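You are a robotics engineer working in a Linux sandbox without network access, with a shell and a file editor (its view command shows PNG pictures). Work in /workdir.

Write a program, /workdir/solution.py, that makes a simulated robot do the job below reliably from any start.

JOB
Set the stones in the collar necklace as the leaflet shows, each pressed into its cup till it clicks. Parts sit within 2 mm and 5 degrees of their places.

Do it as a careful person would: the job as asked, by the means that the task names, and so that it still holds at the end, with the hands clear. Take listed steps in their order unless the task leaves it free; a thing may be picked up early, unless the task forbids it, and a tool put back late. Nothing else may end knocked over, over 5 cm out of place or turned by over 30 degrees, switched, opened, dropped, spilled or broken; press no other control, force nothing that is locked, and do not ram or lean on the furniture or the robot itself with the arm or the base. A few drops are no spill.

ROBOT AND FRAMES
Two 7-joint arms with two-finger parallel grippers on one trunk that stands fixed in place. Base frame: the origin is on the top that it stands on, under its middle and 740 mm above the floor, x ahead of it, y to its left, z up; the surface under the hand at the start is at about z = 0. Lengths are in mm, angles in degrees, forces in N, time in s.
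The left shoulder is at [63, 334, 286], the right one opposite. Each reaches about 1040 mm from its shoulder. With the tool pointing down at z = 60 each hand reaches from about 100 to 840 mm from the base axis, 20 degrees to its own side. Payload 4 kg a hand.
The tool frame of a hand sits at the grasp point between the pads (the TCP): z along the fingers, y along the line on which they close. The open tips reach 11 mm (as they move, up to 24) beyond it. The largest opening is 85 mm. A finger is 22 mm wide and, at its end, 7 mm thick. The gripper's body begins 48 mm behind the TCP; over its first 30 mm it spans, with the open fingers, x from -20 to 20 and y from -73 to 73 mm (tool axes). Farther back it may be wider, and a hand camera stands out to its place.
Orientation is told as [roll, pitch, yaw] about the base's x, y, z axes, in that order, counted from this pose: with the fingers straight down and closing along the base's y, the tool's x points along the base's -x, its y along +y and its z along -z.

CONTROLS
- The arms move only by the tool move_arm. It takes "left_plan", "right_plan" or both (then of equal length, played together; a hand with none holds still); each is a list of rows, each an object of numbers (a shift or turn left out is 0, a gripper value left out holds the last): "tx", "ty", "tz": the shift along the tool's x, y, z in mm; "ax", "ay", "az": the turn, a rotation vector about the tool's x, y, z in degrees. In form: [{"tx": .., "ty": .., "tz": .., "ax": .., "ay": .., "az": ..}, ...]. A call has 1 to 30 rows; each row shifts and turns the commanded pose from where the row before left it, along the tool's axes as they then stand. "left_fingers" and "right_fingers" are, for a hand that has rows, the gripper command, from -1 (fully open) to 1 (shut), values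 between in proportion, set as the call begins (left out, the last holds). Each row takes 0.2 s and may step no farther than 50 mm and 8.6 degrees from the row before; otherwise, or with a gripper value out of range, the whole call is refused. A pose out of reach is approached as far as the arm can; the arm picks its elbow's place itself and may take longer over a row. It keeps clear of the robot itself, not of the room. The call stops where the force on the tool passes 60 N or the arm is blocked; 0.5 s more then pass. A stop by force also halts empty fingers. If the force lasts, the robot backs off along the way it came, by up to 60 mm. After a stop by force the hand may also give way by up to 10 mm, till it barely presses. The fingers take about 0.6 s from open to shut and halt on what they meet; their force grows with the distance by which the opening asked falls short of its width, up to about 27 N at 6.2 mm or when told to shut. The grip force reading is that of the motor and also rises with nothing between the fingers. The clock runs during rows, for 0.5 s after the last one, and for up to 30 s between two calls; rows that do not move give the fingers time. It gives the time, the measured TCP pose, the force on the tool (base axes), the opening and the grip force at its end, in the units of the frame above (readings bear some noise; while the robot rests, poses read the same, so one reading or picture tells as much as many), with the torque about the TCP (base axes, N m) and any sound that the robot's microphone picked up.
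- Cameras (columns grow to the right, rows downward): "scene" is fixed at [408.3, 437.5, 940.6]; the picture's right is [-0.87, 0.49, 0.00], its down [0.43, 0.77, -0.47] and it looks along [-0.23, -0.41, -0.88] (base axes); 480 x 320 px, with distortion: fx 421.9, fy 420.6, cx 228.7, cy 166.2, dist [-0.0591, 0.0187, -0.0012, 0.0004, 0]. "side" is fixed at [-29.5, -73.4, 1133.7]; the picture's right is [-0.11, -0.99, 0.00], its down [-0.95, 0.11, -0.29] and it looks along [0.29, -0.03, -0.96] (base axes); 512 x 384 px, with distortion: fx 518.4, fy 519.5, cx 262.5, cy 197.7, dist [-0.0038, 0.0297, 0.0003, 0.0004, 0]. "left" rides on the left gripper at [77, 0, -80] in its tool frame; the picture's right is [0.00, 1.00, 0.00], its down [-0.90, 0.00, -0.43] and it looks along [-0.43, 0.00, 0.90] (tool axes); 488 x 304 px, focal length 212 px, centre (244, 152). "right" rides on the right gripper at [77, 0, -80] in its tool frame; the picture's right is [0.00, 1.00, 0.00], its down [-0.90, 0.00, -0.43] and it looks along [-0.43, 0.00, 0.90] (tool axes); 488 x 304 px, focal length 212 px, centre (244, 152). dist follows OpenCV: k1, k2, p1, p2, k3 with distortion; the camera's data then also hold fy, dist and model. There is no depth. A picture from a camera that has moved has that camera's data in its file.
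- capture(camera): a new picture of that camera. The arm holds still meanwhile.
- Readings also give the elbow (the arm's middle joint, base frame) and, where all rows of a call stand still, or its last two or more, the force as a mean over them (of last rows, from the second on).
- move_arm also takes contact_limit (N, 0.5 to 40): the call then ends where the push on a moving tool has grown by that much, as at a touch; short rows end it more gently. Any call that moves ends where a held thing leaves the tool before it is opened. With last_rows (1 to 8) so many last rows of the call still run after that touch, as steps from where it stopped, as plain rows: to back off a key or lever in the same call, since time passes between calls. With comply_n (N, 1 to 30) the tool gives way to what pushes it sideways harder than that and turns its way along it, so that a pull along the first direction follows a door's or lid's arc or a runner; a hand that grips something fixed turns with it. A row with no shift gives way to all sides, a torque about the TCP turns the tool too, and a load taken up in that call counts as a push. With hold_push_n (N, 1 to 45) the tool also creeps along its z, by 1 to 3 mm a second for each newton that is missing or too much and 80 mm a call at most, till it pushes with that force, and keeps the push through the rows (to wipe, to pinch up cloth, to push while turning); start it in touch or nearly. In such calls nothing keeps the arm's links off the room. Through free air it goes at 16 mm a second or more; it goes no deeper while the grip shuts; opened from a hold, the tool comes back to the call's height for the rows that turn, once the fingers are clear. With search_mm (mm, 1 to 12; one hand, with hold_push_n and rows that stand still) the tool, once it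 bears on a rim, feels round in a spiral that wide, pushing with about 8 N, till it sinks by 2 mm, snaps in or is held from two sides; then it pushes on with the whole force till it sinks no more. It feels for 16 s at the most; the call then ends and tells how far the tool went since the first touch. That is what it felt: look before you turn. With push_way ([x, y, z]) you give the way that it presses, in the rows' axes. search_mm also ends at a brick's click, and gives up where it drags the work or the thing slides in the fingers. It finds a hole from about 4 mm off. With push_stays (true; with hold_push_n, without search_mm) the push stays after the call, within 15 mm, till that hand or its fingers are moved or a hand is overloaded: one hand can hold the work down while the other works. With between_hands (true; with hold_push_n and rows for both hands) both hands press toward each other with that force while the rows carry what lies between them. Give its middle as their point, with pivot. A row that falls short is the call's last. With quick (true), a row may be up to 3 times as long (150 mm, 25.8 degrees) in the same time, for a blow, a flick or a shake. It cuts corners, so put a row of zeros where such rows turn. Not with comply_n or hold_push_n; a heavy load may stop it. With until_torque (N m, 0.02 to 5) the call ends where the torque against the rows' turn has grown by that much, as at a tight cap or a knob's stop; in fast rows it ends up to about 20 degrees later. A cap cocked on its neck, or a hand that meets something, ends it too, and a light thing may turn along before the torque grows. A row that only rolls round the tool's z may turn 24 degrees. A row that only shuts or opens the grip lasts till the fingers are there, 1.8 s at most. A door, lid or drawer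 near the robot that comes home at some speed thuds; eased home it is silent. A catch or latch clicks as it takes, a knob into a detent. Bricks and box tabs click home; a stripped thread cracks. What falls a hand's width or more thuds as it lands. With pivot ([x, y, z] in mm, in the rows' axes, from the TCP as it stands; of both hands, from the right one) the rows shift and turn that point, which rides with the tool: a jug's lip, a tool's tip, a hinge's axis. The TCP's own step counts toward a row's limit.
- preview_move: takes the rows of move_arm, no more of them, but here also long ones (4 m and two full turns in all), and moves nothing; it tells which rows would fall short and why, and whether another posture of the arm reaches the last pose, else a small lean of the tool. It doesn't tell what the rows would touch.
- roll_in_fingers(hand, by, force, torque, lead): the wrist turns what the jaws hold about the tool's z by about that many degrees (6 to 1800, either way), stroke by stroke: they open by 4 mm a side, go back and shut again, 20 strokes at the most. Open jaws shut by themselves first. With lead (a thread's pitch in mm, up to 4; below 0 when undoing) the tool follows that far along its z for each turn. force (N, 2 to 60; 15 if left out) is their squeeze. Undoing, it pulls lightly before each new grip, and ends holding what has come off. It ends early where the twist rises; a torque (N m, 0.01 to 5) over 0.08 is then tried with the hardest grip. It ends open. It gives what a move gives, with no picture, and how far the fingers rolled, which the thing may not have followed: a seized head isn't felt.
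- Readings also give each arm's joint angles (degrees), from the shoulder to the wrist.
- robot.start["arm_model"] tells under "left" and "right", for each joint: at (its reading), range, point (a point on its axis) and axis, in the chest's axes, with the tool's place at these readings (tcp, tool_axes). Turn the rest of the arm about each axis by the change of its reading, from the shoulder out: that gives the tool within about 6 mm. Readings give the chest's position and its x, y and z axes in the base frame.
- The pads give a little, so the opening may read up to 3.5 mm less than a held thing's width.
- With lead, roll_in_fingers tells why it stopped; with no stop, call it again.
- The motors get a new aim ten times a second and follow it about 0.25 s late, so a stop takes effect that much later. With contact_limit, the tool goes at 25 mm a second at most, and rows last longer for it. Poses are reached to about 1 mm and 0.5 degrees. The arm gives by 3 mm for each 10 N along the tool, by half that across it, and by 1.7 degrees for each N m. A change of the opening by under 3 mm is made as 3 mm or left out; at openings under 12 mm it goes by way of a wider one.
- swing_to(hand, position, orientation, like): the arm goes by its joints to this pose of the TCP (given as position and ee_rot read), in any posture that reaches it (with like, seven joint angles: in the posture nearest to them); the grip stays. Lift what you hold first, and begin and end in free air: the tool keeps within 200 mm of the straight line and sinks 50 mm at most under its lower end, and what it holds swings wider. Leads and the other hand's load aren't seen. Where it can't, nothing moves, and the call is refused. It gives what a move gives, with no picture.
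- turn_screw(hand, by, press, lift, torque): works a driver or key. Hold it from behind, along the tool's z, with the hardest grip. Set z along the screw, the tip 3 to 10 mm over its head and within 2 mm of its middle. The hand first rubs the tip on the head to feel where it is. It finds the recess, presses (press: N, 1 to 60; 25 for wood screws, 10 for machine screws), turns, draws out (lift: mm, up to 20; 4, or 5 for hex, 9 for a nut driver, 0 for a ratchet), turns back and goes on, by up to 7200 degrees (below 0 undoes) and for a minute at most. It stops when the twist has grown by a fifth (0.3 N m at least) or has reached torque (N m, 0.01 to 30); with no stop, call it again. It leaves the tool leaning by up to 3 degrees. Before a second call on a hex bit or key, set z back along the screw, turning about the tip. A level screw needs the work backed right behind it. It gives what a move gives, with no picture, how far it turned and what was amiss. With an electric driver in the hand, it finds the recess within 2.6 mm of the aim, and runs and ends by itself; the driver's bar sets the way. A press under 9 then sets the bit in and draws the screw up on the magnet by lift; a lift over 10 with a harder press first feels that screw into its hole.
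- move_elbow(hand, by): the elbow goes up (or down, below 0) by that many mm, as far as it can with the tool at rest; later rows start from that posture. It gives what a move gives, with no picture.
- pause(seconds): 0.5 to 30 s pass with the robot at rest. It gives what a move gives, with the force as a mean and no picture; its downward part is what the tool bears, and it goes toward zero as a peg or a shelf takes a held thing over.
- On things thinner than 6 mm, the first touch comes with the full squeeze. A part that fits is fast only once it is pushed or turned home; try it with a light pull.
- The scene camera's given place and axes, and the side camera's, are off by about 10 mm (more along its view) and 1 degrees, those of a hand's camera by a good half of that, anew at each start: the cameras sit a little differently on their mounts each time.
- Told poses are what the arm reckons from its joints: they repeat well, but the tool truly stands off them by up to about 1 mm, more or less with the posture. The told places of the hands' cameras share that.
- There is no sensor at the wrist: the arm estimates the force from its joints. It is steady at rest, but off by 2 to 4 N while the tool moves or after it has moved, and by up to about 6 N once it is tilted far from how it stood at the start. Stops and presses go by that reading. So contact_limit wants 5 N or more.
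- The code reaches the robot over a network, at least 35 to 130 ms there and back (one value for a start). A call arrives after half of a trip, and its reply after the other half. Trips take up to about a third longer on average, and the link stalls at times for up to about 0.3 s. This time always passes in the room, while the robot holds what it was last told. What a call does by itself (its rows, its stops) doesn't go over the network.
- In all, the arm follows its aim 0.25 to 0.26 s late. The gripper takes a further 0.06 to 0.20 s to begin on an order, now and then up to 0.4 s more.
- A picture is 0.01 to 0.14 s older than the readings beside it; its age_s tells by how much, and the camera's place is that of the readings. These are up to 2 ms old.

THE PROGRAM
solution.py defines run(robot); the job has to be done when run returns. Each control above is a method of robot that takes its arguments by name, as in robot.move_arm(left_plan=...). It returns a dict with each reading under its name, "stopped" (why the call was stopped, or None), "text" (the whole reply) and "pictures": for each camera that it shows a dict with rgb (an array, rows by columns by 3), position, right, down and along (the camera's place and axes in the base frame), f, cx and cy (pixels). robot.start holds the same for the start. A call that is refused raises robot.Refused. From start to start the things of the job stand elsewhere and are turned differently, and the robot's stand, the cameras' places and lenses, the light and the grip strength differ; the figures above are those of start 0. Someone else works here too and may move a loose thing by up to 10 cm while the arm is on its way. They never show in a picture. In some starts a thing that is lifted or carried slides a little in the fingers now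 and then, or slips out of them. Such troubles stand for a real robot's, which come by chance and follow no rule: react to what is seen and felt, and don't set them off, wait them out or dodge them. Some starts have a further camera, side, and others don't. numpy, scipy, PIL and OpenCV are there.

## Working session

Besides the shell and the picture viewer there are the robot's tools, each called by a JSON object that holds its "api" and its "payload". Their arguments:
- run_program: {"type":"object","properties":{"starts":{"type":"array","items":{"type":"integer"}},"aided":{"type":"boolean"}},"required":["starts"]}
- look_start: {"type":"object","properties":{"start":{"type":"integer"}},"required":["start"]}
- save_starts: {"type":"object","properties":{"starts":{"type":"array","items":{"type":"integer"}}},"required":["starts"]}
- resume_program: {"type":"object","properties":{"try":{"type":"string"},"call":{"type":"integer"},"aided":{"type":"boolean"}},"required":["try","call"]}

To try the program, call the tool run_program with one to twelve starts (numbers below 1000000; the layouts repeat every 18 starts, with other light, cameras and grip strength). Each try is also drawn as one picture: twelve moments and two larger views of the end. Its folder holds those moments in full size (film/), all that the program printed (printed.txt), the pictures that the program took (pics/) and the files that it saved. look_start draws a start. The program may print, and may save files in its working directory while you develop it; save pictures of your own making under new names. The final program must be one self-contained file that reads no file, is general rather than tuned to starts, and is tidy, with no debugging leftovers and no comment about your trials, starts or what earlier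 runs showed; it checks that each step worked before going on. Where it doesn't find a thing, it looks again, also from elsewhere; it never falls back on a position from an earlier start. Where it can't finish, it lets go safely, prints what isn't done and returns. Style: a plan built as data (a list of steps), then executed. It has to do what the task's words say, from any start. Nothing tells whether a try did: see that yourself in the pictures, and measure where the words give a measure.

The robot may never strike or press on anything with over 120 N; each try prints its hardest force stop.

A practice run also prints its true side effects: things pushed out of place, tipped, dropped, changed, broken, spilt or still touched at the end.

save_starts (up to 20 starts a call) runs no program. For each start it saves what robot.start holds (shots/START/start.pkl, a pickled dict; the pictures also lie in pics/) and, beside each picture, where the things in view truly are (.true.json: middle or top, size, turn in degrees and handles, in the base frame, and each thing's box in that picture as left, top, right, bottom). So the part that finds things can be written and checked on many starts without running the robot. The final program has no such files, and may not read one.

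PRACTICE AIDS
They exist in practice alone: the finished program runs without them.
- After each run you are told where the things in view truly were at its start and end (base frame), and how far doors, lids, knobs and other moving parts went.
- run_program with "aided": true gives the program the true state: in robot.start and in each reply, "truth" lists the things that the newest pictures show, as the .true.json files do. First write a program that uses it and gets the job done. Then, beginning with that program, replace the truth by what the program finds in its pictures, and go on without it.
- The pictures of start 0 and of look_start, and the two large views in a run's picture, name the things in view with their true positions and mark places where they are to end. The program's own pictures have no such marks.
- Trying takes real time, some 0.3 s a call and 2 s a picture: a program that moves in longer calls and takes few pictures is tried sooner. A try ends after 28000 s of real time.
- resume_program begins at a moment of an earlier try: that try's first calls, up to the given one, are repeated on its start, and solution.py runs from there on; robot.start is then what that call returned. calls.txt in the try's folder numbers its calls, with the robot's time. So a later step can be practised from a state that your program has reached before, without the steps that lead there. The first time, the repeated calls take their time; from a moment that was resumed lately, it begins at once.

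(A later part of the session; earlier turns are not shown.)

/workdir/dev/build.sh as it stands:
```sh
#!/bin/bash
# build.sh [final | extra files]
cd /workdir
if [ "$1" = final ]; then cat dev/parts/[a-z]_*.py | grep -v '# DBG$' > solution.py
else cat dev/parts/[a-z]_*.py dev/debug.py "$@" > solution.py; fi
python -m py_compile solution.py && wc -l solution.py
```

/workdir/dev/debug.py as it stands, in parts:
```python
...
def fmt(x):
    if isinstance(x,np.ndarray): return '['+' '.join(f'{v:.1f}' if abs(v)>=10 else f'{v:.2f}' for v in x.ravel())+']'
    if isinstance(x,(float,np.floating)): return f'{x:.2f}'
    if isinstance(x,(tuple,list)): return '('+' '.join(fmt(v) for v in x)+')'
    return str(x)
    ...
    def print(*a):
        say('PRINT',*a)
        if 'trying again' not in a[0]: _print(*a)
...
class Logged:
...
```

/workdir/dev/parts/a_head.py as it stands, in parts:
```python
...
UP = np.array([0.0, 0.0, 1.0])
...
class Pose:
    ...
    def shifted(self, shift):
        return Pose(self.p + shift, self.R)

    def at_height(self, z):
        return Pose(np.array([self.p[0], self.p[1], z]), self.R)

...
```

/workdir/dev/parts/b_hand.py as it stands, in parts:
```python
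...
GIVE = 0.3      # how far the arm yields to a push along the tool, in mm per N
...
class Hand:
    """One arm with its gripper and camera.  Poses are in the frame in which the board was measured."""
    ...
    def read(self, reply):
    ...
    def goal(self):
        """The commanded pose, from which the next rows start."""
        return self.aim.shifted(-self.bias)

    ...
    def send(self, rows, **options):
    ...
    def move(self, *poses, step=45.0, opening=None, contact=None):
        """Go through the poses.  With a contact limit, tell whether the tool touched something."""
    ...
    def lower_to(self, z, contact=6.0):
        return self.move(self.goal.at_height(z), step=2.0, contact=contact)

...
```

{"api": "run_program", "payload": {"starts": [3,7,0,1,4,6,9,13], "aided": true}}

```text
start 3: the program ran to its end; ended at 719 s after 651 calls; force stops 0; side effects: stone round is still touched; picture: runs/013_start3/film.png
truly, at the start (base frame, mm): pearl stone middle [234.0, 262.0, 6.0], turned 155.0 degrees; round stone middle [246.0, -301.0, 16.0], turned 7.0 degrees; pearl stone middle [171.0, 210.0, 6.0], turned 91.0 degrees; round stone middle [168.0, -256.0, 6.0], turned 117.0 degrees; pearl stone middle [175.0, -5.0, 6.0], turned -173.0 degrees; round stone middle [233.0, -429.0, 16.0], turned -31.0 degrees; pearl stone middle [259.0, 219.0, 16.0], turned 171.0 degrees; oval stone middle [244.0, 146.0, 16.0], turned -107.0 degrees; square stone middle [136.0, 75.0, 6.0], turned -105.0 degrees; oval stone middle [287.0, -377.0, 16.0], turned -124.0 degrees; oval stone middle [287.0, -429.0, 16.0], turned -131.0 degrees; square stone middle [162.0, 147.0, 6.0], turned 137.0 degrees; oval stone middle [233.0,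 -377.0, 16.0], turned -145.0 degrees; hexagon stone middle [250.0, 73.0, 16.0], turned -60.0 degrees; teardrop stone middle [288.0, -273.0, 16.0], turned -88.0 degrees; necklace leaflet middle [610.0, -122.0, 133.0], turned -91.0 degrees
truly, at the end (base frame, mm): pearl stone middle [370.0, -41.0, 30.0], turned 117.0 degrees; round stone middle [325.0, -113.0, 30.0], turned 32.0 degrees; pearl stone middle [373.0, -184.0, 30.0], turned 30.0 degrees; round stone middle [348.0, -167.0, 30.0], turned 148.0 degrees; pearl stone middle [331.0, -142.0, 30.0], turned -176.0 degrees; round stone middle [330.0, 30.0, 197.0], turned -121.0 degrees; pearl stone middle [330.0, -84.0, 30.0], turned 141.0 degrees; oval stone middle [244.0, 146.0, 16.0], turned -107.0 degrees; square stone middle [136.0, 75.0, 6.0], turned -105.0 degrees; oval stone middle [287.0, -377.0, 16.0], turned -124.0 degrees; oval stone middle [287.0, -429.0, 16.0], turned -131.0 degrees; square stone middle [162.0, 147.0, 6.0], turned 137.0 degrees; oval stone middle [233.0, -377.0, 16.0], turned -145.0 degrees; hexagon stone middle [250.0, 73.0, 16.0], turned -60.0 degrees; teardrop stone middle [288.0, -273.0, 16.0], turned -88.0 degrees; collar necklace middle [342.0, -113.0, 25.0], turned -89.0 degrees
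Stopped: a round stone couldn't be set.
Not done: step 3 round, step 4 oval, step 4 oval, step 4 oval, step 4 oval, step 5 square, step 5 square, step 6 teardrop, step 6 hexagon

start 7: the program ran to its end; ended at 1018 s after 869 calls; force stops 0; side effects: stone oval is still touched; picture: runs/013_start7/film.png
truly, at the start (base frame, mm): pearl stone middle [169.0, 83.0, 6.0], turned -156.0 degrees; round stone middle [166.0, -264.0, 6.0], turned -128.0 degrees; pearl stone middle [137.0, 119.0, 6.0], turned 14.0 degrees; round stone middle [258.0, -317.0, 16.0], turned 90.0 degrees; pearl stone middle [186.0, 164.0, 6.0], turned 173.0 degrees; round stone middle [233.0, -429.0, 16.0], turned -31.0 degrees; pearl stone middle [192.0, 298.0, 6.0], turned -114.0 degrees; oval stone middle [271.0, 228.0, 16.0], turned 34.0 degrees; square stone middle [324.0, 142.0, 16.0], turned 42.0 degrees; oval stone middle [287.0, -377.0, 16.0], turned -124.0 degrees; oval stone middle [287.0, -429.0, 16.0], turned -131.0 degrees; square stone middle [248.0, 181.0, 16.0], turned -7.0 degrees; oval stone middle [233.0, -377.0, 16.0], turned -145.0 degrees; hexagon stone middle [325.0, 216.0, 16.0], turned 94.0 degrees; teardrop stone middle [288.0, -273.0, 16.0], turned -88.0 degrees; necklace leaflet middle [615.0, -96.0, 133.0], turned -90.0 degrees
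truly, at the end (base frame, mm): pearl stone middle [331.0, -151.0, 30.0], turned 156.0 degrees; round stone middle [347.0, -176.0, 30.0], turned -95.0 degrees; pearl stone middle [330.0, -93.0, 30.0], turned -15.0 degrees; round stone middle [325.0, -122.0, 30.0], turned 119.0 degrees; pearl stone middle [372.0, -193.0, 30.0], turned 129.0 degrees; round stone middle [346.0, -68.0, 30.0], turned -90.0 degrees; pearl stone middle [370.0, -50.0, 31.0], turned -159.0 degrees; oval stone middle [298.0, -143.0, 30.0], turned 92.0 degrees; square stone middle [324.0, 142.0, 16.0], turned 42.0 degrees; oval stone middle [297.0, -102.0, 30.0], turned -86.0 degrees; oval stone middle [333.0, 30.0, 200.0], turned -81.0 degrees; square stone middle [248.0, 181.0, 16.0], turned -7.0 degrees; oval stone middle [342.0, -210.0, 30.0], turned 91.0 degrees; hexagon stone middle [325.0, 216.0, 16.0], turned 94.0 degrees; teardrop stone middle [288.0, -273.0, 16.0], turned -88.0 degrees; collar necklace middle [341.0, -122.0, 25.0], turned -89.0 degrees
Stopped: a oval stone couldn't be set.
Not done: step 4 oval, step 5 square, step 5 square, step 6 teardrop, step 6 hexagon

start 0: the program ran to its end; ended at 1250 s after 1110 calls; force stops 0; side effects: stone hexagon is still touched; picture: runs/013_start0/film.png
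truly, at the start (base frame, mm): pearl stone middle [94.0, 49.0, 6.0], turned -49.0 degrees; round stone middle [107.0, -223.0, 6.0], turned 11.0 degrees; pearl stone middle [262.0, 86.0, 16.0], turned 54.0 degrees; round stone middle [218.0, -336.0, 16.0], turned 81.0 degrees; pearl stone middle [259.0, 272.0, 6.0], turned 171.0 degrees; round stone middle [183.0, -429.0, 16.0], turned -31.0 degrees; pearl stone middle [114.0, 2.0, 6.0], turned 76.0 degrees; oval stone middle [199.0, 210.0, 16.0], turned 41.0 degrees; square stone middle [244.0, 162.0, 16.0], turned -60.0 degrees; oval stone middle [237.0, -377.0, 16.0], turned -124.0 degrees; oval stone middle [237.0, -429.0, 16.0], turned -131.0 degrees; square stone middle [255.0, 34.0, 16.0], turned -123.0 degrees; oval stone middle [183.0, -377.0, 16.0], turned -145.0 degrees; hexagon stone middle [284.0, 145.0, 16.0], turned -83.0 degrees; teardrop stone middle [238.0, -273.0, 16.0], turned -88.0 degrees; necklace leaflet middle [575.0, -53.0, 133.0], turned -93.0 degrees
truly, at the end (base frame, mm): pearl stone middle [325.0, -193.0, 30.0], turned -95.0 degrees; round stone middle [278.0, -122.0, 30.0], turned 89.0 degrees; pearl stone middle [284.0, -93.0, 30.0], turned 35.0 degrees; round stone middle [300.0, -176.0, 30.0], turned -178.0 degrees; pearl stone middle [324.0, -50.0, 30.0], turned 146.0 degrees; round stone middle [300.0, -68.0, 30.0], turned -60.0 degrees; pearl stone middle [284.0, -151.0, 30.0], turned 78.0 degrees; oval stone middle [251.0, -142.0, 30.0], turned 87.0 degrees; square stone middle [266.0, -64.0, 30.0], turned -91.0 degrees; oval stone middle [251.0, -101.0, 30.0], turned -91.0 degrees; oval stone middle [295.0, -34.0, 30.0], turned 92.0 degrees; square stone middle [267.0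, -180.0, 30.0], turned -179.0 degrees; oval stone middle [295.0, -209.0, 30.0], turned -90.0 degrees; hexagon stone middle [332.0, 31.0, 200.0], turned -61.0 degrees; teardrop stone middle [186.0, -122.0, 30.0], turned -92.0 degrees; collar necklace middle [295.0, -122.0, 25.0], turned -90.0 degrees
Stopped: a hexagon stone couldn't be set.
Not done: step 6 hexagon

start 1: the program ran to its end; ended at 566 s after 502 calls; force stops 0; side effects: stone round is still touched; picture: runs/013_start1/film.png
truly, at the start (base frame, mm): pearl stone middle [142.0, 237.0, 6.0], turned 88.0 degrees; round stone middle [135.0, -259.0, 6.0], turned -120.0 degrees; pearl stone middle [238.0, 157.0, 16.0], turned 21.0 degrees; round stone middle [211.0, -272.0, 16.0], turned -52.0 degrees; pearl stone middle [214.0, 112.0, 16.0], turned -90.0 degrees; round stone middle [233.0, -429.0, 16.0], turned -31.0 degrees; pearl stone middle [207.0, 49.0, 16.0], turned -22.0 degrees; oval stone middle [226.0, 254.0, 6.0], turned 57.0 degrees; square stone middle [283.0, 273.0, 6.0], turned 130.0 degrees; oval stone middle [287.0, -377.0, 16.0], turned -124.0 degrees; oval stone middle [287.0, -429.0, 16.0], turned -131.0 degrees; square stone middle [168.0, 46.0, 6.0], turned 107.0 degrees; oval stone middle [233.0, -377.0, 16.0], turned -145.0 degrees; hexagon stone middle [133.0, 127.0, 6.0], turned 62.0 degrees; teardrop stone middle [288.0, -273.0, 16.0], turned -88.0 degrees; necklace leaflet middle [601.0, -122.0, 133.0], turned -89.0 degrees
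truly, at the end (base frame, mm): pearl stone middle [371.0, -43.0, 30.0], turned 44.0 degrees; round stone middle [135.0, -259.0, 6.0], turned -120.0 degrees; pearl stone middle [371.0, -186.0, 30.0], turned -11.0 degrees; round stone middle [330.0, 30.0, 199.0], turned -21.0 degrees; pearl stone middle [331.0, -85.0, 30.0], turned -105.0 degrees; round stone middle [233.0, -429.0, 16.0], turned -31.0 degrees; pearl stone middle [330.0, -144.0, 30.0], turned -23.0 degrees; oval stone middle [226.0, 254.0, 6.0], turned 57.0 degrees; square stone middle [283.0, 273.0, 6.0], turned 130.0 degrees; oval stone middle [287.0, -377.0, 16.0], turned -124.0 degrees; oval stone middle [287.0, -429.0, 16.0], turned -131.0 degrees; square stone middle [168.0, 46.0, 6.0], turned 107.0 degrees; oval stone middle [233.0, -377.0, 16.0], turned -145.0 degrees; hexagon stone middle [133.0, 127.0, 6.0], turned 62.0 degrees; teardrop stone middle [288.0, -273.0, 16.0], turned -88.0 degrees; collar necklace middle [341.0, -114.0, 25.0], turned -90.0 degrees
Stopped: a round stone couldn't be set.
Not done: step 3 round, step 3 round, step 3 round, step 4 oval, step 4 oval, step 4 oval, step 4 oval, step 5 square, step 5 square, step 6 teardrop, step 6 hexagon

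start 4: the program ran to its end; ended at 631 s after 541 calls; force stops 0; side effects: stone round is still touched; picture: runs/013_start4/film.png
truly, at the start (base frame, mm): pearl stone middle [226.0, 17.0, 16.0], turned -129.0 degrees; round stone middle [94.0, -232.0, 6.0], turned 128.0 degrees; pearl stone middle [190.0, 89.0, 7.0], turned 95.0 degrees; round stone middle [136.0, -268.0, 6.0], turned -137.0 degrees; pearl stone middle [144.0, 31.0, 6.0], turned 85.0 degrees; round stone middle [233.0, -429.0, 16.0], turned -31.0 degrees; pearl stone middle [248.0, 274.0, 6.0], turned 81.0 degrees; oval stone middle [158.0, -7.0, 6.0], turned 8.0 degrees; square stone middle [337.0, 231.0, 16.0], turned 139.0 degrees; oval stone middle [287.0, -377.0, 16.0], turned -124.0 degrees; oval stone middle [287.0, -429.0, 16.0], turned -131.0 degrees; square stone middle [228.0, 203.0, 16.0], turned 106.0 degrees; oval stone middle [233.0, -377.0, 16.0], turned -145.0 degrees; hexagon stone middle [337.0, 144.0, 16.0], turned 23.0 degrees; teardrop stone middle [288.0, -273.0, 16.0], turned -88.0 degrees; necklace leaflet middle [616.0, -119.0, 133.0], turned -86.0 degrees
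truly, at the end (base frame, mm): pearl stone middle [329.0, -144.0, 30.0], turned -152.0 degrees; round stone middle [331.0, 30.0, 200.0], turned 75.0 degrees; pearl stone middle [369.0, -187.0, 30.0], turned -90.0 degrees; round stone middle [323.0, -115.0, 30.0], turned -64.0 degrees; pearl stone middle [329.0, -86.0, 30.0], turned 58.0 degrees; round stone middle [233.0, -429.0, 16.0], turned -31.0 degrees; pearl stone middle [371.0, -44.0, 30.0], turned 53.0 degrees; oval stone middle [158.0, -7.0, 6.0], turned 8.0 degrees; square stone middle [337.0, 231.0, 16.0], turned 139.0 degrees; oval stone middle [287.0, -377.0, 16.0], turned -124.0 degrees; oval stone middle [287.0, -429.0, 16.0], turned -131.0 degrees; square stone middle [228.0, 203.0, 16.0], turned 106.0 degrees; oval stone middle [233.0, -377.0, 16.0], turned -145.0 degrees; hexagon stone middle [337.0, 144.0, 16.0], turned 23.0 degrees; teardrop stone middle [288.0, -273.0, 16.0], turned -88.0 degrees; collar necklace middle [340.0, -115.0, 25.0], turned -91.0 degrees
Stopped: a round stone couldn't be set.
Not done: step 3 round, step 3 round, step 4 oval, step 4 oval, step 4 oval, step 4 oval, step 5 square, step 5 square, step 6 teardrop, step 6 hexagon

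start 6: the program ran to its end; ended at 1747 s after 1501 calls; force stops 0; side effects: stone hexagon is still touched; picture: runs/013_start6/film.png
truly, at the start (base frame, mm): pearl stone middle [221.0, 181.0, 16.0], turned -176.0 degrees; round stone middle [153.0, -303.0, 6.0], turned -63.0 degrees; pearl stone middle [139.0, 107.0, 6.0], turned 87.0 degrees; round stone middle [127.0, -255.0, 6.0], turned -45.0 degrees; pearl stone middle [298.0, 258.0, 6.0], turned -146.0 degrees; round stone middle [233.0, -429.0, 16.0], turned -31.0 degrees; pearl stone middle [170.0, 156.0, 6.0], turned -35.0 degrees; oval stone middle [157.0, 21.0, 6.0], turned 165.0 degrees; square stone middle [136.0, 258.0, 6.0], turned -152.0 degrees; oval stone middle [287.0, -377.0, 16.0], turned -124.0 degrees; oval stone middle [287.0, -429.0, 16.0], turned -131.0 degrees; square stone middle [149.0, 70.0, 6.0], turned -50.0 degrees; oval stone middle [233.0, -377.0, 16.0], turned -145.0 degrees; hexagon stone middle [196.0, 226.0, 11.0], turned 86.0 degrees; teardrop stone middle [288.0, -273.0, 16.0], turned -88.0 degrees; polishing cloth middle [368.0, -625.0, 18.0], its own corners [[276.0, -570.0, 11.0], [274.0, -638.0, 8.0], [445.0, -659.0, 1.0], [460.0, -559.0, 2.0]], 27% lying open
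truly, at the end (base frame, mm): pearl stone middle [367.0, -189.0, 30.0], turned 140.0 degrees; round stone middle [344.0, -64.0, 30.0], turned -30.0 degrees; pearl stone middle [327.0, -147.0, 30.0], turned 29.0 degrees; round stone middle [322.0, -118.0, 30.0], turned 179.0 degrees; pearl stone middle [369.0, -47.0, 30.0], turned -174.0 degrees; round stone middle [343.0, -172.0, 30.0], turned 90.0 degrees; pearl stone middle [328.0, -88.0, 30.0], turned -82.0 degrees; oval stone middle [295.0, -138.0, 30.0], turned 88.0 degrees; square stone middle [311.0, -59.0, 30.0], turned 180.0 degrees; oval stone middle [295.0, -97.0, 30.0], turned -92.0 degrees; oval stone middle [340.0, -30.0, 30.0], turned -90.0 degrees; square stone middle [309.0, -176.0, 30.0], turned -88.0 degrees; oval stone middle [337.0, -205.0, 30.0], turned 86.0 degrees; hexagon stone middle [331.0, -27.0, 200.0], turned 85.0 degrees; teardrop stone middle [230.0, -116.0, 30.0], turned -92.0 degrees; collar necklace middle [338.0, -118.0, 25.0], turned -91.0 degrees
Stopped: a hexagon stone couldn't be set.
Not done: step 6 hexagon

start 9: the program ran to its end; ended at 771 s after 700 calls; force stops 0; side effects: stone round is still touched; picture: runs/013_start9/film.png
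truly, at the start (base frame, mm): pearl stone middle [236.0, 25.0, 16.0], turned -166.0 degrees; round stone middle [126.0, -289.0, 6.0], turned -53.0 degrees; pearl stone middle [268.0, 53.0, 16.0], turned -176.0 degrees; round stone middle [261.0, -336.0, 16.0], turned -154.0 degrees; pearl stone middle [141.0, 251.0, 6.0], turned 53.0 degrees; round stone middle [233.0, -429.0, 16.0], turned -31.0 degrees; pearl stone middle [303.0, 198.0, 16.0], turned -83.0 degrees; oval stone middle [160.0, 124.0, 6.0], turned -101.0 degrees; square stone middle [234.0, 202.0, 16.0], turned -106.0 degrees; oval stone middle [287.0, -377.0, 16.0], turned -124.0 degrees; oval stone middle [287.0, -429.0, 16.0], turned -131.0 degrees; square stone middle [279.0, 297.0, 6.0], turned 131.0 degrees; oval stone middle [233.0, -377.0, 16.0], turned -145.0 degrees; hexagon stone middle [216.0, 103.0, 16.0], turned 101.0 degrees; teardrop stone middle [288.0, -273.0, 16.0], turned -88.0 degrees; necklace leaflet middle [610.0, -208.0, 133.0], turned -87.0 degrees
truly, at the end (base frame, mm): pearl stone middle [328.0, -143.0, 30.0], turned -167.0 degrees; round stone middle [329.0, 29.0, 199.0], turned -105.0 degrees; pearl stone middle [329.0, -84.0, 30.0], turned 153.0 degrees; round stone middle [323.0, -114.0, 30.0], turned -154.0 degrees; pearl stone middle [368.0, -185.0, 30.0], turned -9.0 degrees; round stone middle [233.0, -429.0, 16.0], turned -31.0 degrees; pearl stone middle [370.0, -43.0, 30.0], turned 89.0 degrees; oval stone middle [160.0, 124.0, 6.0], turned -101.0 degrees; square stone middle [234.0, 202.0, 16.0], turned -106.0 degrees; oval stone middle [287.0, -377.0, 16.0], turned -124.0 degrees; oval stone middle [287.0, -429.0, 16.0], turned -131.0 degrees; square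 stone middle [279.0, 297.0, 6.0], turned 131.0 degrees; oval stone middle [233.0, -377.0, 16.0], turned -145.0 degrees; hexagon stone middle [216.0, 103.0, 16.0], turned 101.0 degrees; teardrop stone middle [288.0, -273.0, 16.0], turned -88.0 degrees; collar necklace middle [340.0, -114.0, 25.0], turned -91.0 degrees
Stopped: a round stone couldn't be set.
Not done: step 3 round, step 3 round, step 4 oval, step 4 oval, step 4 oval, step 4 oval, step 5 square, step 5 square, step 6 teardrop, step 6 hexagon

start 13: the program ran to its end; ended at 1648 s after 1015 calls; force stops 0; side effects: none; picture: runs/013_start13/film.png
truly, at the start (base frame, mm): pearl stone middle [253.0, 260.0, 6.0], turned 5.0 degrees; round stone middle [179.0, -322.0, 6.0], turned -140.0 degrees; pearl stone middle [280.0, 132.0, 16.0], turned 52.0 degrees; round stone middle [147.0, -291.0, 6.0], turned -22.0 degrees; pearl stone middle [194.0, 64.0, 6.0], turned -176.0 degrees; round stone middle [233.0, -429.0, 16.0], turned -31.0 degrees; pearl stone middle [157.0, 121.0, 6.0], turned -129.0 degrees; oval stone middle [164.0, 252.0, 6.0], turned -124.0 degrees; square stone middle [212.0, 102.0, 16.0], turned 164.0 degrees; oval stone middle [287.0, -377.0, 16.0], turned -124.0 degrees; oval stone middle [287.0, -429.0, 16.0], turned -131.0 degrees; square stone middle [323.0, 285.0, 6.0], turned 108.0 degrees; oval stone middle [233.0, -377.0, 16.0], turned -145.0 degrees; hexagon stone middle [211.0, 251.0, 6.0], turned -84.0 degrees; teardrop stone middle [288.0, -273.0, 16.0], turned -88.0 degrees; necklace leaflet middle [623.0, -127.0, 133.0], turned -87.0 degrees
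truly, at the end (base frame, mm): pearl stone middle [378.0, -188.0, 30.0], turned -59.0 degrees; round stone middle [179.0, -322.0, 6.0], turned -140.0 degrees; pearl stone middle [337.0, -88.0, 30.0], turned 39.0 degrees; round stone middle [147.0, -291.0, 6.0], turned -22.0 degrees; pearl stone middle [419.0, -82.0, 28.0], turned 142.0 degrees; round stone middle [233.0, -429.0, 16.0], turned -31.0 degrees; pearl stone middle [337.0, -146.0, 30.0], turned 180.0 degrees; oval stone middle [164.0, 252.0, 6.0], turned -124.0 degrees; square stone middle [212.0, 102.0, 16.0], turned 164.0 degrees; oval stone middle [287.0, -377.0, 16.0], turned -124.0 degrees; oval stone middle [287.0, -429.0, 16.0], turned -131.0 degrees; square stone middle [323.0, 285.0, 6.0], turned 108.0 degrees; oval stone middle [233.0, -377.0, 16.0], turned -145.0 degrees; hexagon stone middle [211.0, 251.0, 6.0], turned -84.0 degrees; teardrop stone middle [288.0, -273.0, 16.0], turned -88.0 degrees; collar necklace middle [348.0, -117.0, 25.0], turned -90.0 degrees
Stopped: a pearl stone couldn't be set.
Not done: step 2 pearl, step 3 round, step 3 round, step 3 round, step 4 oval, step 4 oval, step 4 oval, step 4 oval, step 5 square, step 5 square, step 6 teardrop, step 6 hexagon
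```

```bash
cd /workdir; for s in 3 7 0 1 4 6 9 13; do echo == $s; grep -h 'real time\|calibrated' runs/013_start$s/dbg.txt; grep -h PRINT runs/013_start$s/dbg.txt | cut -d' ' -f3- | cut -c1-150 | sort | uniq -c; done
```

```text
== 3
#15 calibrated left [2.99 0.18 -9.86 0.10 0.34 0.28] [0.00 0.00 -1.23] [400.7 -117.0 0.00] -179.69 0.46
#195 calibrated right [-2.84 3.28 3.71 -0.28 0.27 -1.06] [0.00 0.00 -0.03] [403.3 -118.7 0.00] -179.81 0.50
#649 real time 1526.05 cpu 41.14 ((move_arm 397 1242) (capture 121 118) (preview_move 128 67) (move_arm_search 3 61))
      1 Not done: step 3 round, step 4 oval, step 4 oval, step 4 oval, step 4 oval, step 5 square, step 5 square, step 6 teardrop, step 6 hexagon
      1 Stopped: a round stone couldn't be set.
      4 step 2, pearl: the stone didn't snap in; trying again
      1 step 3, round: stopped in row 5 (left hand): the held thing left the tool; the commanded pose is now the measured one; trying again
     13 step 3, round: the cup can't be made out; trying again
== 7
#15 calibrated left [-2.29 1.24 -2.62 -0.31 0.46 -0.51] [0.00 0.00 -0.73] [402.4 -117.7 0.00] 179.95 0.37
#54 calibrated right [4.40 1.65 -9.78 0.36 0.10 -0.02] [0.00 0.00 -0.53] [402.4 -118.7 0.00] -179.90 0.35
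#867 real time 2204.24 cpu 42.34 ((move_arm 554 1865) (capture 150 132) (preview_move 160 81) (move_arm_search 3 87))
      1 Not done: step 4 oval, step 5 square, step 5 square, step 6 teardrop, step 6 hexagon
      1 Stopped: a oval stone couldn't be set.
     16 step 4, oval: the cup can't be made out; trying again
      7 step 4, oval: the stone didn't snap in; trying again
== 0
#15 calibrated left [-0.91 -0.56 -10.8 -0.16 -0.20 0.48] [0.00 0.00 0.07] [351.4 -118.0 0.00] 179.93 0.39
#112 calibrated right [0.56 -4.05 5.10 0.53 0.03 0.41] [0.00 0.00 -0.33] [351.0 -117.9 0.00] -179.92 0.37
#1108 real time 2463.15 cpu 53.92 ((move_arm 701 2092) (capture 192 167) (preview_move 212 89) (move_arm_search 3 64))
      1 Not done: step 6 hexagon
      1 Stopped: a hexagon stone couldn't be set.
      1 step 3, round: the stone can't be measured well; trying again
      5 step 3, round: the stone didn't snap in; trying again
      1 step 4, oval: stopped in row 13 (left hand): the arm was blocked (arm near the robot's body); the commanded pose is now the measured one; trying again
      5 step 4, oval: the cup can't be made out; trying again
      2 step 4, oval: the stone didn't snap in; trying again
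      1 step 4, oval: the stone doesn't sink into its cup; trying again
     14 step 6, hexagon: the cup can't be made out; trying again
== 1
#17 calibrated left [0.66 -1.67 15.1 0.30 0.66 -0.16] [0.00 0.00 -0.43] [402.0 -118.0 0.00] 179.99 0.41
#88 calibrated right [-3.69 -11.0 -0.74 0.23 -0.19 -0.03] [0.00 0.00 -0.43] [401.5 -118.9 0.00] -179.85 0.34
#500 real time 1330.96 cpu 34.82 ((move_arm 285 1050) (capture 103 114) (preview_move 110 75) (move_arm_search 2 59))
      1 Not done: step 3 round, step 3 round, step 3 round, step 4 oval, step 4 oval, step 4 oval, step 4 oval, step 5 square, step 5 square, step 6 teardrop,
      1 Stopped: a round stone couldn't be set.
     14 step 3, round: the cup can't be made out; trying again
== 4
#15 calibrated left [-0.65 2.98 -4.81 0.42 0.31 -0.24] [0.00 0.00 -0.53] [401.1 -117.6 0.00] 179.93 0.52
#62 calibrated right [5.07 -3.70 6.02 0.41 -0.35 0.27] [0.00 0.00 -0.13] [402.1 -117.3 0.00] 179.88 0.38
#539 real time 1453.56 cpu 37.56 ((move_arm 311 1180) (capture 109 116) (preview_move 117 72) (move_arm_search 2 51))
      1 Not done: step 3 round, step 3 round, step 4 oval, step 4 oval, step 4 oval, step 4 oval, step 5 square, step 5 square, step 6 teardrop, step 6 hexago
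      1 Stopped: a round stone couldn't be set.
      1 step 2, pearl: the stone doesn't lie as it did; trying again
     13 step 3, round: the cup can't be made out; trying again
      1 step 3, round: the stone didn't snap in; trying again
== 6
#15 calibrated left [0.28 -7.49 5.94 0.14 -0.23 0.09] [0.00 0.00 -0.03] [401.8 -118.4 0.00] -179.86 0.37
#57 calibrated right [0.01 1.97 -14.5 -0.95 -0.12 0.15] [0.00 0.00 -0.43] [401.2 -116.7 0.00] -179.91 0.37
#1499 real time 3423.76 cpu 71.92 ((move_arm 930 2843) (capture 260 237) (preview_move 305 172) (move_arm_search 4 104))
      1 Not done: step 6 hexagon
      1 Stopped: a hexagon stone couldn't be set.
      3 step 3, round: stopped in row 3 (left hand): the held thing left the tool; the commanded pose is now the measured one; trying again
      3 step 3, round: the fingers didn't close on the stone's band; trying again
      1 step 3, round: the left arm fell short at row 3 (row 3: the arm would meet the robot's body; short by 4.0 mm and 2.0 degrees); trying again
      7 step 3, round: the stone didn't snap in; trying again
      1 step 4, oval: the cup can't be made out; trying again
      6 step 4, oval: the stone didn't snap in; trying again
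      1 step 5, square: the cup can't be made out; trying again
     13 step 6, hexagon: the cup can't be made out; trying again
     13 step 6, teardrop: the cup can't be made out; trying again
== 9
#15 calibrated left [3.13 -1.63 -7.04 0.72 -0.49 -0.20] [0.00 0.00 0.27] [402.4 -118.0 0.00] 179.99 0.37
#230 calibrated right [3.96 -1.63 13.1 0.32 -0.11 0.40] [0.00 0.00 -0.03] [399.8 -115.3 0.00] 179.62 0.47
#698 real time 1729.74 cpu 51.32 ((move_arm 398 1361) (capture 132 125) (preview_move 165 119) (move_arm_search 3 76))
      1 Not done: step 3 round, step 3 round, step 4 oval, step 4 oval, step 4 oval, step 4 oval, step 5 square, step 5 square, step 6 teardrop, step 6 hexago
      1 Stopped: a round stone couldn't be set.
      1 step 2, pearl: stopped in row 10 (left hand): the held thing left the tool; the commanded pose is now the measured one; trying again
      1 step 2, pearl: stopped in row 9 (left hand): the held thing left the tool; the commanded pose is now the measured one; trying again
      3 step 2, pearl: the cup can't be made out; trying again
      1 step 2, pearl: the stone didn't snap in; trying again
      1 step 3, round: stopped in row 7 (left hand): the held thing left the tool; the commanded pose is now the measured one; trying again
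     12 step 3, round: the cup can't be made out; trying again
      1 step 3, round: the stone didn't snap in; trying again
== 13
#15 calibrated left [-3.72 3.67 5.68 0.86 0.06 0.07] [0.00 0.00 -0.33] [401.9 -117.6 0.00] -179.80 0.52
#57 calibrated right [-1.45 -0.07 4.02 0.15 -0.18 0.22] [0.00 0.00 -0.23] [402.1 -119.4 0.00] 179.53 0.50
#1013 real time 2798.46 cpu 76.20 ((move_arm 465 2288) (capture 249 206) (preview_move 295 149) (move_arm_search 2 75) (swing_to 2 7))
      1 Not done: step 2 pearl, step 3 round, step 3 round, step 3 round, step 4 oval, step 4 oval, step 4 oval, step 4 oval, step 5 square, step 5 square, st
      1 Stopped: a pearl stone couldn't be set.
     10 step 2, pearl: no loose pearl stone was found; trying again
      1 step 2, pearl: stopped in row 1 (right hand): the held thing left the tool; the commanded pose is now the measured one; trying again
      3 step 2, pearl: the cup can't be made out; trying again
      1 step 2, pearl: there is no way to take the pearl stone; trying again
```

```bash
cd /workdir; grep -h 'CUP\|took\|hover\|seat\|search \|top\|press\|PRINT\|HEARD\|put' runs/013_start0/dbg.txt | cut -c1-190 | sed 's/([-0-9. ]*)$//' | head -120
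```

```text
#42 CUP pearl [69.3 29.2 27.0]
#51   took [-0.37 -0.36 0.66] gap 14.00 13.52 held [8.75 0.00 27.5] pitch -20.00 -20.00 
#54   hover cup [-0.39 0.36 0.14] held ([0.65 -0.00 -0.24] -0.00 0.16) true ([8.60 -0.34 21.8] 0) [7.15 0.00 22.4]
#56   seat False [-0.06 -0.02 -0.08] [-1.20 0.60 4.30] 
#60   top [-0.10 -0.18 0.00] [-0.50 -0.10 1.40] 0.00
#62   press -0.50 
#63   top [-0.35 0.41 -0.30] [-0.10 0.30 -1.30] 0.00
#65   press -0.60 
#66   top [0.04 0.72 0.00] [-0.10 -0.10 1.10] 0.00
#68   press -1.50 (snap)
#68 CUP pearl [69.3 -29.2 27.0]
#77   took [-0.36 -0.36 -0.15] gap 13.70 13.52 held [-0.00 0.00 26.6] pitch 0.00 0.00 
#80   hover cup [0.29 0.08 0.00] held ([-0.97 -0.00 0.00] -0.00 0.15) true ([0.86 -0.60 20.6] 1) [0.37 0.00 20.4]
#82   seat True [-0.92 0.26 -0.20] [-0.70 -0.20 1.00] 
#86   top [0.20 0.62 0.00] [1.40 0.30 1.40] 0.00
#88   press -0.60 
#89   top [0.17 0.11 0.00] [-0.20 -0.50 1.30] 0.00
#91   press -0.50 
#92   top [-0.25 0.12 0.00] [-0.50 -0.60 0.20] 0.00
#94   press -0.80 (snap)
#94 CUP pearl [28.8 71.2 27.0]
#118   took [0.54 -0.11 -0.04] gap 13.70 13.52 held [8.75 0.00 27.5] pitch -20.00 -20.00 
#121   hover cup [0.38 0.11 -0.14] held ([-1.60 -0.00 0.57] 0.00 0.29) true ([7.08 0.89 22.1] 0) [6.30 0.00 22.0]
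#123   seat True [-0.05 0.24 0.01] [-0.40 0.80 1.00] 
#127   top [0.01 -0.07 -0.20] [-0.70 0.10 2.50] 0.00
#129   press -1.30 (snap)
#129 CUP pearl [28.8 -71.2 27.0]
#138   took [0.65 -0.17 0.25] gap 13.70 13.52 held [0.00 0.00 26.6] pitch 0.00 0.00 
#141   hover cup [0.23 -0.16 0.00] held None true ([0.51 -0.15 21.2] 0) [-0.36 0.00 20.8]
#143   seat False [0.01 0.68 -0.00] [-0.50 0.10 6.00] 
#147   top [-0.09 -0.04 -0.20] [-1.50 1.60 0.30] 0.00
#149   press -0.40 
#150   top [0.08 0.11 -0.20] [-1.90 2.10 1.20] 0.00
#152   press -1.50 (snap)
#152 CUP round [75.0 0.00 27.0]
#166   took [0.60 -0.78 1.62] gap 17.20 17.39 held [7.50 0.00 26.5] pitch 0.00 0.00 
#169   hover cup [0.71 -0.70 0.00] held ([1.18 -0.00 0.00] -0.00 0.08) true ([7.88 -0.97 22.3] 0) [8.13 0.00 22.1]
#171   seat False [0.81 -0.39 -0.30] [-2.70 0.50 2.80] 
#175   top [0.19 -0.56 -0.10] [-0.70 -0.50 1.00] 0.00
#177   press -0.40 (snap)
#177 CUP round [53.1 54.1 27.0]
#186   took [0.38 0.24 0.02] gap 17.20 17.39 held [0.00 -0.00 26.5] pitch 0.00 0.00 
#189   hover cup [0.83 0.05 0.00] held ([1.24 0.00 0.00] -0.00 0.23) true ([0.99 -0.07 19.6] 0) [0.24 -0.00 20.5]
#191   seat False [0.92 0.16 0.21] [-0.40 1.80 5.30] 
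#195   top [0.25 -0.57 -0.20] [-1.40 -0.20 0.90] 0.00
#197   press -0.30 
#198   top [0.32 -0.35 -0.20] [-0.80 0.10 -0.70] 0.00
#200   press -0.30 
#201   top [0.67 0.28 -0.20] [-1.10 -1.00 1.50] 0.00
#203   press -0.30 
#203 PRINT step 3, round: the stone didn't snap in; trying again
#213   took [0.10 -0.89 2.92] gap 17.60 17.39 held [2.00 0.00 26.5] pitch 0.00 0.00 
#216   hover cup [1.50 -0.25 0.00] held ([1.20 0.00 0.00] -0.00 0.34) true ([4.18 -0.42 20.2] 0) [1.10 0.00 23.4]
#218   seat False [0.18 0.15 1.60] [-1.60 0.20 3.20] 
#222   top [-0.16 -0.35 -0.40] [-0.60 0.90 1.40] 0.00
#224   press -0.10 
#225   top [0.03 -0.30 -0.10] [-1.10 -0.90 0.10] 0.00
#227   press -0.40 
#228   top [0.49 -0.07 -0.20] [-0.20 -0.30 1.40] 0.00
#230   press -0.60 
#230 PRINT step 3, round: the stone didn't snap in; trying again
#240   took [0.04 0.32 0.02] gap 17.20 17.39 held [0.00 0.00 26.5] pitch 0.00 0.00 
#243   hover cup [1.71 -0.07 0.00] held ([1.89 -0.00 0.01] 0.00 0.22) true ([1.55 -0.86 20.6] 0) [0.26 0.00 20.5]
#245   seat False [0.78 -0.07 0.31] [0.00 0.50 4.50] 
#249   top [0.41 -0.01 -0.30] [0.10 -0.50 0.50] 0.00
#251   press -0.20 
#252   top [0.62 0.06 -0.20] [-1.90 -0.80 2.00] 0.00
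#254   press -0.40 
#255   top [0.76 0.21 0.00] [-1.00 -1.30 0.70] 0.00
#257   press -0.50 
#257 PRINT step 3, round: the stone didn't snap in; trying again
#267   took [0.21 -0.08 0.02] gap 17.60 17.39 held [-0.00 -0.00 26.5] pitch 0.00 0.00 
#270   hover cup [2.09 0.11 0.00] held ([0.65 -0.00 0.00] 0.00 0.23) true ([0.28 -0.28 20.2] 1) [-0.18 -0.00 20.5]
#272   seat True [0.13 0.17 0.10] [-0.30 -0.90 0.30] 
#276   top [0.39 0.07 -0.20] [-2.20 -0.20 1.40] 0.00
#278   press -0.30 
#279   top [0.24 0.35 -0.10] [-0.30 -0.50 1.70] 0.00
#281   press -0.30 
#282   top [0.17 0.56 -0.30] [0.30 -0.30 1.40] 0.00
#284   press -0.30 
#284 PRINT step 3, round: the stone didn't snap in; trying again
#300 PRINT step 3, round: the stone can't be measured well; trying again
#310   took [0.27 -0.12 0.12] gap 16.80 17.39 held [0.00 0.00 26.5] pitch 0.00 0.00 
#313   hover cup [2.34 0.18 0.00] held ([0.91 0.00 0.00] 0.00 0.16) true ([0.81 -0.36 20.2] 0) [-0.25 0.00 20.6]
#315   seat False [0.64 0.39 0.10] [-1.40 0.70 5.70] 
#319   top [0.70 0.32 -0.20] [0.10 -0.90 1.90] 0.00
#321   press -0.20 
#322   top [0.49 -0.03 -0.30] [-1.40 -0.20 1.40] 0.00
#324   press -0.40 
#325   top [0.84 0.04 -0.40] [0.40 0.20 2.10] 0.00
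#327   press -0.60 
#327 PRINT step 3, round: the stone didn't snap in; trying again
#337   took [0.05 -0.19 -0.18] gap 17.20 17.39 held [-0.00 0.00 26.5] pitch 0.00 0.00 
#340   hover cup [2.52 0.52 0.00] held ([1.71 -0.00 0.01] -0.00 0.20) true ([1.06 -0.57 20.8] 0) [-0.18 0.00 20.3]
#342   seat False [0.76 0.19 0.01] [0.70 -0.40 4.60] 
#346   top [0.31 -0.32 -0.20] [-0.80 -0.40 2.10] 0.00
#348   press -0.20 
#349   top [0.59 -0.18 -0.30] [-1.20 -0.50 0.90] 0.00
#351   press -0.30 
#352   top [0.45 0.10 -0.40] [-0.60 -2.40 0.80] 0.00
#354   press -1.20 (snap)
#354 CUP round [53.1 -54.1 27.0]
#363   took [0.00 -0.04 0.23] gap 16.80 17.39 held [-8.75 0.00 27.5] pitch 20.00 20.00 
#366   hover cup [0.67 -2.26 0.24] held ([-0.12 0.00 -0.04] 0.00 0.11) true ([-7.35 -1.20 21.6] 0) [-6.81 0.00 22.0]
#368   seat True [-0.17 -0.32 0.15] [-1.40 0.60 0.80] 
#372   top [0.20 -1.02 -0.20] [-0.20 -0.20 2.10] 0.00
#374   press -1.20 (snap)
#374 CUP oval [102.0 20.4 27.0]
#387   took [-1.66 0.39 -1.24] gap 14.80 14.76 held [-0.00 -0.00 26.6] pitch 0.00 0.00 
#390   hover cup [0.85 2.23 0.00] held ([0.99 0.00 -0.00] -5.87 0.34) true ([2.16 -0.27 19.6] 0) [1.55 -0.00 19.3]
#392   seat True [-0.57 -0.08 -1.19] [0.30 0.70 0.40] 
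#393   search [-2.22 -1.60 -1.39] [0.20 1.00 1.00] stopped in row 3 (right hand): it sank and bears again, or is held from two sides; the commanded pose is now the measured one
#396   hover cup [-1.51 0.13 0.00] held ([2.65 -0.00 0.00] -5.83 0.21) true ([2.35 0.05 21.2] 1) [1.55 -0.00 19.3]
#398   seat True [0.05 0.52 -2.19] [0.40 1.00 0.50] 
#399   search [0.18 0.13 -0.89] [-0.10 -1.80 1.00] stopped in row 3 (right hand): it sank and bears again, or is held from two sides; the commanded pose is now the measured one
#402   hover cup [-3.12 0.57 0.00] held ([2.88 0.00 0.00] -8.04 0.35) true ([2.63 -0.22 19.8] 6) [1.55 -0.00 19.3]
#404   seat True [-0.46 0.47 -1.19] [-2.10 -0.20 2.00] 
#405   search [2.05 1.74 -1.19] [3.20 -2.70 -0.20] stopped in row 3 (right hand): it sank and bears again, or is held from two sides; the commanded pose is now the measured one
#405 PRINT step 4, oval: the stone doesn't sink into its cup; trying again
#409   put [-1.66 0.22 1.19] [0.30 0.60 2.50] 
```

```bash
cd /workdir; sed -n 54,70p runs/013_start0/calls.txt; grep -h '^#5[0-9] \|^#19[0-9] ' runs/013_start0/dbg.txt | cut -c1-200; cat > dev/x1.py <<'E'

def run(robot):
    robot=Logged(robot); h=Hand(robot,'left'); 
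    print(h.told.p,h.opening, robot.start['text'][-600:] if 'text' in robot.start else '')
    z=h.told.p[2]
    for rows,F in ((3,26),(10,26),(3,34)):
        h.lower_to(z-16); top=h.told.p[2]; print('top',top,h.force)
        h.send([{"tz": 0}] * rows, hold_push_n=F, push_way=[0,0,1])
        print(rows,F,h.told.p,h.force,h.sounds,LAST[0]['text'][-900:])
        h.read(robot.pause(seconds=1)); print('pause',h.told.p,h.force,h.sounds)
        h.aim, h.readings = Pose(h.told.p - GIVE * F * UP, h.aim.R), 0
        h.move(h.goal.at_height(top + 8), step=12)
        if h.sounds: break
E
dev/build.sh dev/x1.py
```

```text
54 83.7 s capture
55 84.8 s move_arm
56 87.0 s move_arm
57 88.4 s move_arm
58 89.5 s move_arm
59 90.8 s move_arm
60 93.0 s move_arm
61 94.2 s move_arm
62 95.1 s move_arm
63 96.6 s move_arm
64 97.7 s move_arm
65 98.7 s move_arm
66 100.0 s move_arm
67 101.1 s move_arm
68 102.2 s move_arm
69 102.5 s preview_move
70 104.7 s move_arm
#51   took [-0.37 -0.36 0.66] gap 14.00 13.52 held [8.75 0.00 27.5] pitch -20.00 -20.00 (92.60 44.80 38.00 118.10 -50.60 54.60 -1.50)
#54   hover cup [-0.39 0.36 0.14] held ([0.65 -0.00 -0.24] -0.00 0.16) true ([8.60 -0.34 21.8] 0) [7.15 0.00 22.4]
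#56   seat False [-0.06 -0.02 -0.08] [-1.20 0.60 4.30] ()
#191   seat False [0.92 0.16 0.21] [-0.40 1.80 5.30] ()
#195   top [0.25 -0.57 -0.20] [-1.40 -0.20 0.90] 0.00
#197   press -0.30 ()
#198   top [0.32 -0.35 -0.20] [-0.80 0.10 -0.70] 0.00
1589 solution.py
```

{"api": "resume_program", "payload": {"try": "013_start0", "call": 59, "aided": true}}

```text
start 0: the program crashed; ended at 94 s after 2 calls; force stops 0; side effects: stone pearl is still touched; picture: runs/014_start0/film.png
truly, at the start (base frame, mm): pearl stone middle [94.0, 49.0, 6.0], turned -49.0 degrees; round stone middle [107.0, -223.0, 6.0], turned 11.0 degrees; pearl stone middle [262.0, 86.0, 16.0], turned 54.0 degrees; round stone middle [218.0, -336.0, 16.0], turned 81.0 degrees; pearl stone middle [259.0, 272.0, 6.0], turned 171.0 degrees; round stone middle [183.0, -429.0, 16.0], turned -31.0 degrees; pearl stone middle [114.0, 2.0, 6.0], turned 76.0 degrees; oval stone middle [199.0, 210.0, 16.0], turned 41.0 degrees; square stone middle [244.0, 162.0, 16.0], turned -60.0 degrees; oval stone middle [237.0, -377.0, 16.0], turned -124.0 degrees; oval stone middle [237.0, -429.0, 16.0], turned -131.0 degrees; square stone middle [255.0, 34.0, 16.0], turned -123.0 degrees; oval stone middle [183.0, -377.0, 16.0], turned -145.0 degrees; hexagon stone middle [284.0, 145.0, 16.0], turned -83.0 degrees; teardrop stone middle [238.0, -273.0, 16.0], turned -88.0 degrees; necklace leaflet middle [575.0, -53.0, 133.0], turned -93.0 degrees
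truly, at the end (base frame, mm): pearl stone middle [94.0, 49.0, 6.0], turned -49.0 degrees; round stone middle [107.0, -223.0, 6.0], turned 11.0 degrees; pearl stone middle [262.0, 86.0, 16.0], turned 54.0 degrees; round stone middle [218.0, -336.0, 16.0], turned 81.0 degrees; pearl stone middle [259.0, 272.0, 6.0], turned 171.0 degrees; round stone middle [183.0, -429.0, 16.0], turned -31.0 degrees; pearl stone middle [283.0, -147.0, 31.0], turned 78.0 degrees; oval stone middle [199.0, 210.0, 16.0], turned 41.0 degrees; square stone middle [244.0, 162.0, 16.0], turned -60.0 degrees; oval stone middle [237.0, -377.0, 16.0], turned -124.0 degrees; oval stone middle [237.0, -429.0, 16.0], turned -131.0 degrees; square stone middle [255.0, 34.0, 16.0], turned -123.0 degrees; oval stone middle [183.0, -377.0, 16.0], turned -145.0 degrees; hexagon stone middle [284.0, 145.0, 16.0], turned -83.0 degrees; teardrop stone middle [238.0, -273.0, 16.0], turned -88.0 degrees; collar necklace middle [294.0, -118.0, 25.0], turned -90.0 degrees
[ 281.2 -146.7   72.4] 0.0 5]
left_finger_gap: 0.0
left_finger_force: 21.9
left_joint angles: [91.4, 50.7, 47.2, 89.3, -41.9, 58.8, -17.1]
left_elbow: [58.9, 1.2, 549.0]
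right_position: [-165.1, -520.3, 300.9]
right_ee_rot: [0.0, 0.0, -50.1]
right_wrist_force: [0.0, 0.8, 0.1]
right_ft_torque: [-0.16, 0.01, -0.03]
right_finger_gap: 0.0
right_finger_force: 21.9
right_joint angles: [-50.0, -15.0, 75.9, 110.0, 15.1, 74.3, -108.9]
right_elbow: [-14.1, -258.0, 693.9]
left joints allow a turn about the tool's z of: [270.0, -170.0]
chest position: [0.1, 0.1, 285.9]
chest axes: [[1.0, 0.0, 0.0], [0.0, 1.0, 0.0], [0.0, 0.0, 1.0]]
top 61.6 [-0.3  0.1  1.2]
Traceback (most recent call last):
  File "solution.py", line 1585, in run
    print(rows,F,h.told.p,h.force,h.sounds,LAST[0]['text'][-900:])
    ~~~~~^^^^^^^^^^^^^^^^^^^^^^^^^^^^^^^^^^^^^^^^^^^^^^^^^^^^^^^^^
  File "solution.py", line 1548, in print
    if 'trying again' not in a[0]: _print(*a)
       ^^^^^^^^^^^^^^^^^^^^^^^^^^
TypeError: argument of type 'int' is not iterable
```

```bash
cd /workdir; sed -i "s/not in a\[0\]/not in str(a[0])/" dev/debug.py; cat > dev/x1.py <<'E'

def run(robot):
    robot=Logged(robot); h=Hand(robot,'left'); 
    z=h.told.p[2]
    for rows,F in ((3,26),(10,26),(3,34)):
        h.lower_to(z-16); top=h.told.p[2]; print('top',top,h.force)
        h.send([{"tz": 0}] * rows, hold_push_n=F, push_way=[0,0,1])
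        print(rows,F,h.told.p,h.force,h.sounds,LAST[0]['clock'],[(k,v) for k,v in LAST[0].items() if k not in robot.start and k!='truth'])
        h.read(robot.pause(seconds=1)); print('pause',h.told.p,h.force,h.sounds)
        h.aim, h.readings = Pose(h.told.p - GIVE * F * UP, h.aim.R), 0
        h.move(h.goal.at_height(top + 8), step=12)
        if h.sounds: break
E
dev/build.sh dev/x1.py
```

```text
1588 solution.py
```

{"api": "resume_program", "payload": {"try": "013_start0", "call": 59}}

```text
start 0: the program ran to its end; ended at 108 s after 12 calls; force stops 0; side effects: none; picture: runs/015_start0/film.png
truly, at the start (base frame, mm): pearl stone middle [94.0, 49.0, 6.0], turned -49.0 degrees; round stone middle [107.0, -223.0, 6.0], turned 11.0 degrees; pearl stone middle [262.0, 86.0, 16.0], turned 54.0 degrees; round stone middle [218.0, -336.0, 16.0], turned 81.0 degrees; pearl stone middle [259.0, 272.0, 6.0], turned 171.0 degrees; round stone middle [183.0, -429.0, 16.0], turned -31.0 degrees; pearl stone middle [114.0, 2.0, 6.0], turned 76.0 degrees; oval stone middle [199.0, 210.0, 16.0], turned 41.0 degrees; square stone middle [244.0, 162.0, 16.0], turned -60.0 degrees; oval stone middle [237.0, -377.0, 16.0], turned -124.0 degrees; oval stone middle [237.0, -429.0, 16.0], turned -131.0 degrees; square stone middle [255.0, 34.0, 16.0], turned -123.0 degrees; oval stone middle [183.0, -377.0, 16.0], turned -145.0 degrees; hexagon stone middle [284.0, 145.0, 16.0], turned -83.0 degrees; teardrop stone middle [238.0, -273.0, 16.0], turned -88.0 degrees; necklace leaflet middle [575.0, -53.0, 133.0], turned -93.0 degrees
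truly, at the end (base frame, mm): pearl stone middle [94.0, 49.0, 6.0], turned -49.0 degrees; round stone middle [107.0, -223.0, 6.0], turned 11.0 degrees; pearl stone middle [262.0, 86.0, 16.0], turned 54.0 degrees; round stone middle [218.0, -336.0, 16.0], turned 81.0 degrees; pearl stone middle [259.0, 272.0, 6.0], turned 171.0 degrees; round stone middle [183.0, -429.0, 16.0], turned -31.0 degrees; pearl stone middle [283.0, -148.0, 31.0], turned 78.0 degrees; oval stone middle [199.0, 210.0, 16.0], turned 41.0 degrees; square stone middle [244.0, 162.0, 16.0], turned -60.0 degrees; oval stone middle [237.0, -377.0, 16.0], turned -124.0 degrees; oval stone middle [237.0, -429.0, 16.0], turned -131.0 degrees; square stone middle [255.0, 34.0, 16.0], turned -123.0 degrees; oval stone middle [183.0, -377.0, 16.0], turned -145.0 degrees; hexagon stone middle [284.0, 145.0, 16.0], turned -83.0 degrees; teardrop stone middle [238.0, -273.0, 16.0], turned -88.0 degrees; collar necklace middle [294.0, -119.0, 25.0], turned -90.0 degrees
top 61.7 [-0.9  0.2  0.6]
3 26 [ 281.4 -147.    61.2] [-5.   7.6 24.6] [] 94.1 [('left_mean force', [-3.88, 5.77, 18.14]), ('right_mean force', [0.04, 0.79, 0.06])]
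pause [ 281.5 -147.1   61.1] [-4.7  7.3 24.3] []
top 61.7 [-0.2 -0.6  0. ]
10 26 [ 281.5 -147.5   60.8] [-4.3  6.5 25.1] [] 100.5 [('left_mean force', [-4.22, 6.51, 22.84]), ('right_mean force', [0.05, 0.74, 0.07])]
pause [ 281.6 -147.6   60.8] [-4.8  7.  25.7] []
top 61.5 [ 0.8 -0.1  0.2]
3 34 [ 281.2 -147.7   61. ] [-4.4  8.8 29.8] [] 105.7 [('left_mean force', [-2.92, 6.31, 20.32]), ('right_mean force', [0.01, 0.72, 0.08])]
pause [ 281.3 -147.8   60.8] [-4.2  8.8 29.7] []
```

```bash
cd /workdir; cat > dev/x1.py <<'E'

def run(robot):
    robot=Logged(robot); h=Hand(robot,'left'); 
    z=h.told.p[2]
    h.lower_to(z-16); top=h.told.p.copy(); f0=h.force.copy(); print('top',top,h.force)
    start=h.goal; side=np.zeros(3)
    for d in (3,3,4,5,6,7,8,9,10,11,12):
        h.send([r for r,_ in h.rows([start.shifted(side-d*UP)])]); h.aim=start.shifted(side-d*UP)
        print(d,fmt(side),fmt(h.told.p-top),fmt(h.force),LAST[0]['left_ft_torque'],h.sounds)
        side=side+0.15*(h.force-f0)*[1,1,0]
        if h.sounds: break
    h.move(start.shifted(10*UP))
E
dev/build.sh dev/x1.py
```

```text
1588 solution.py
```

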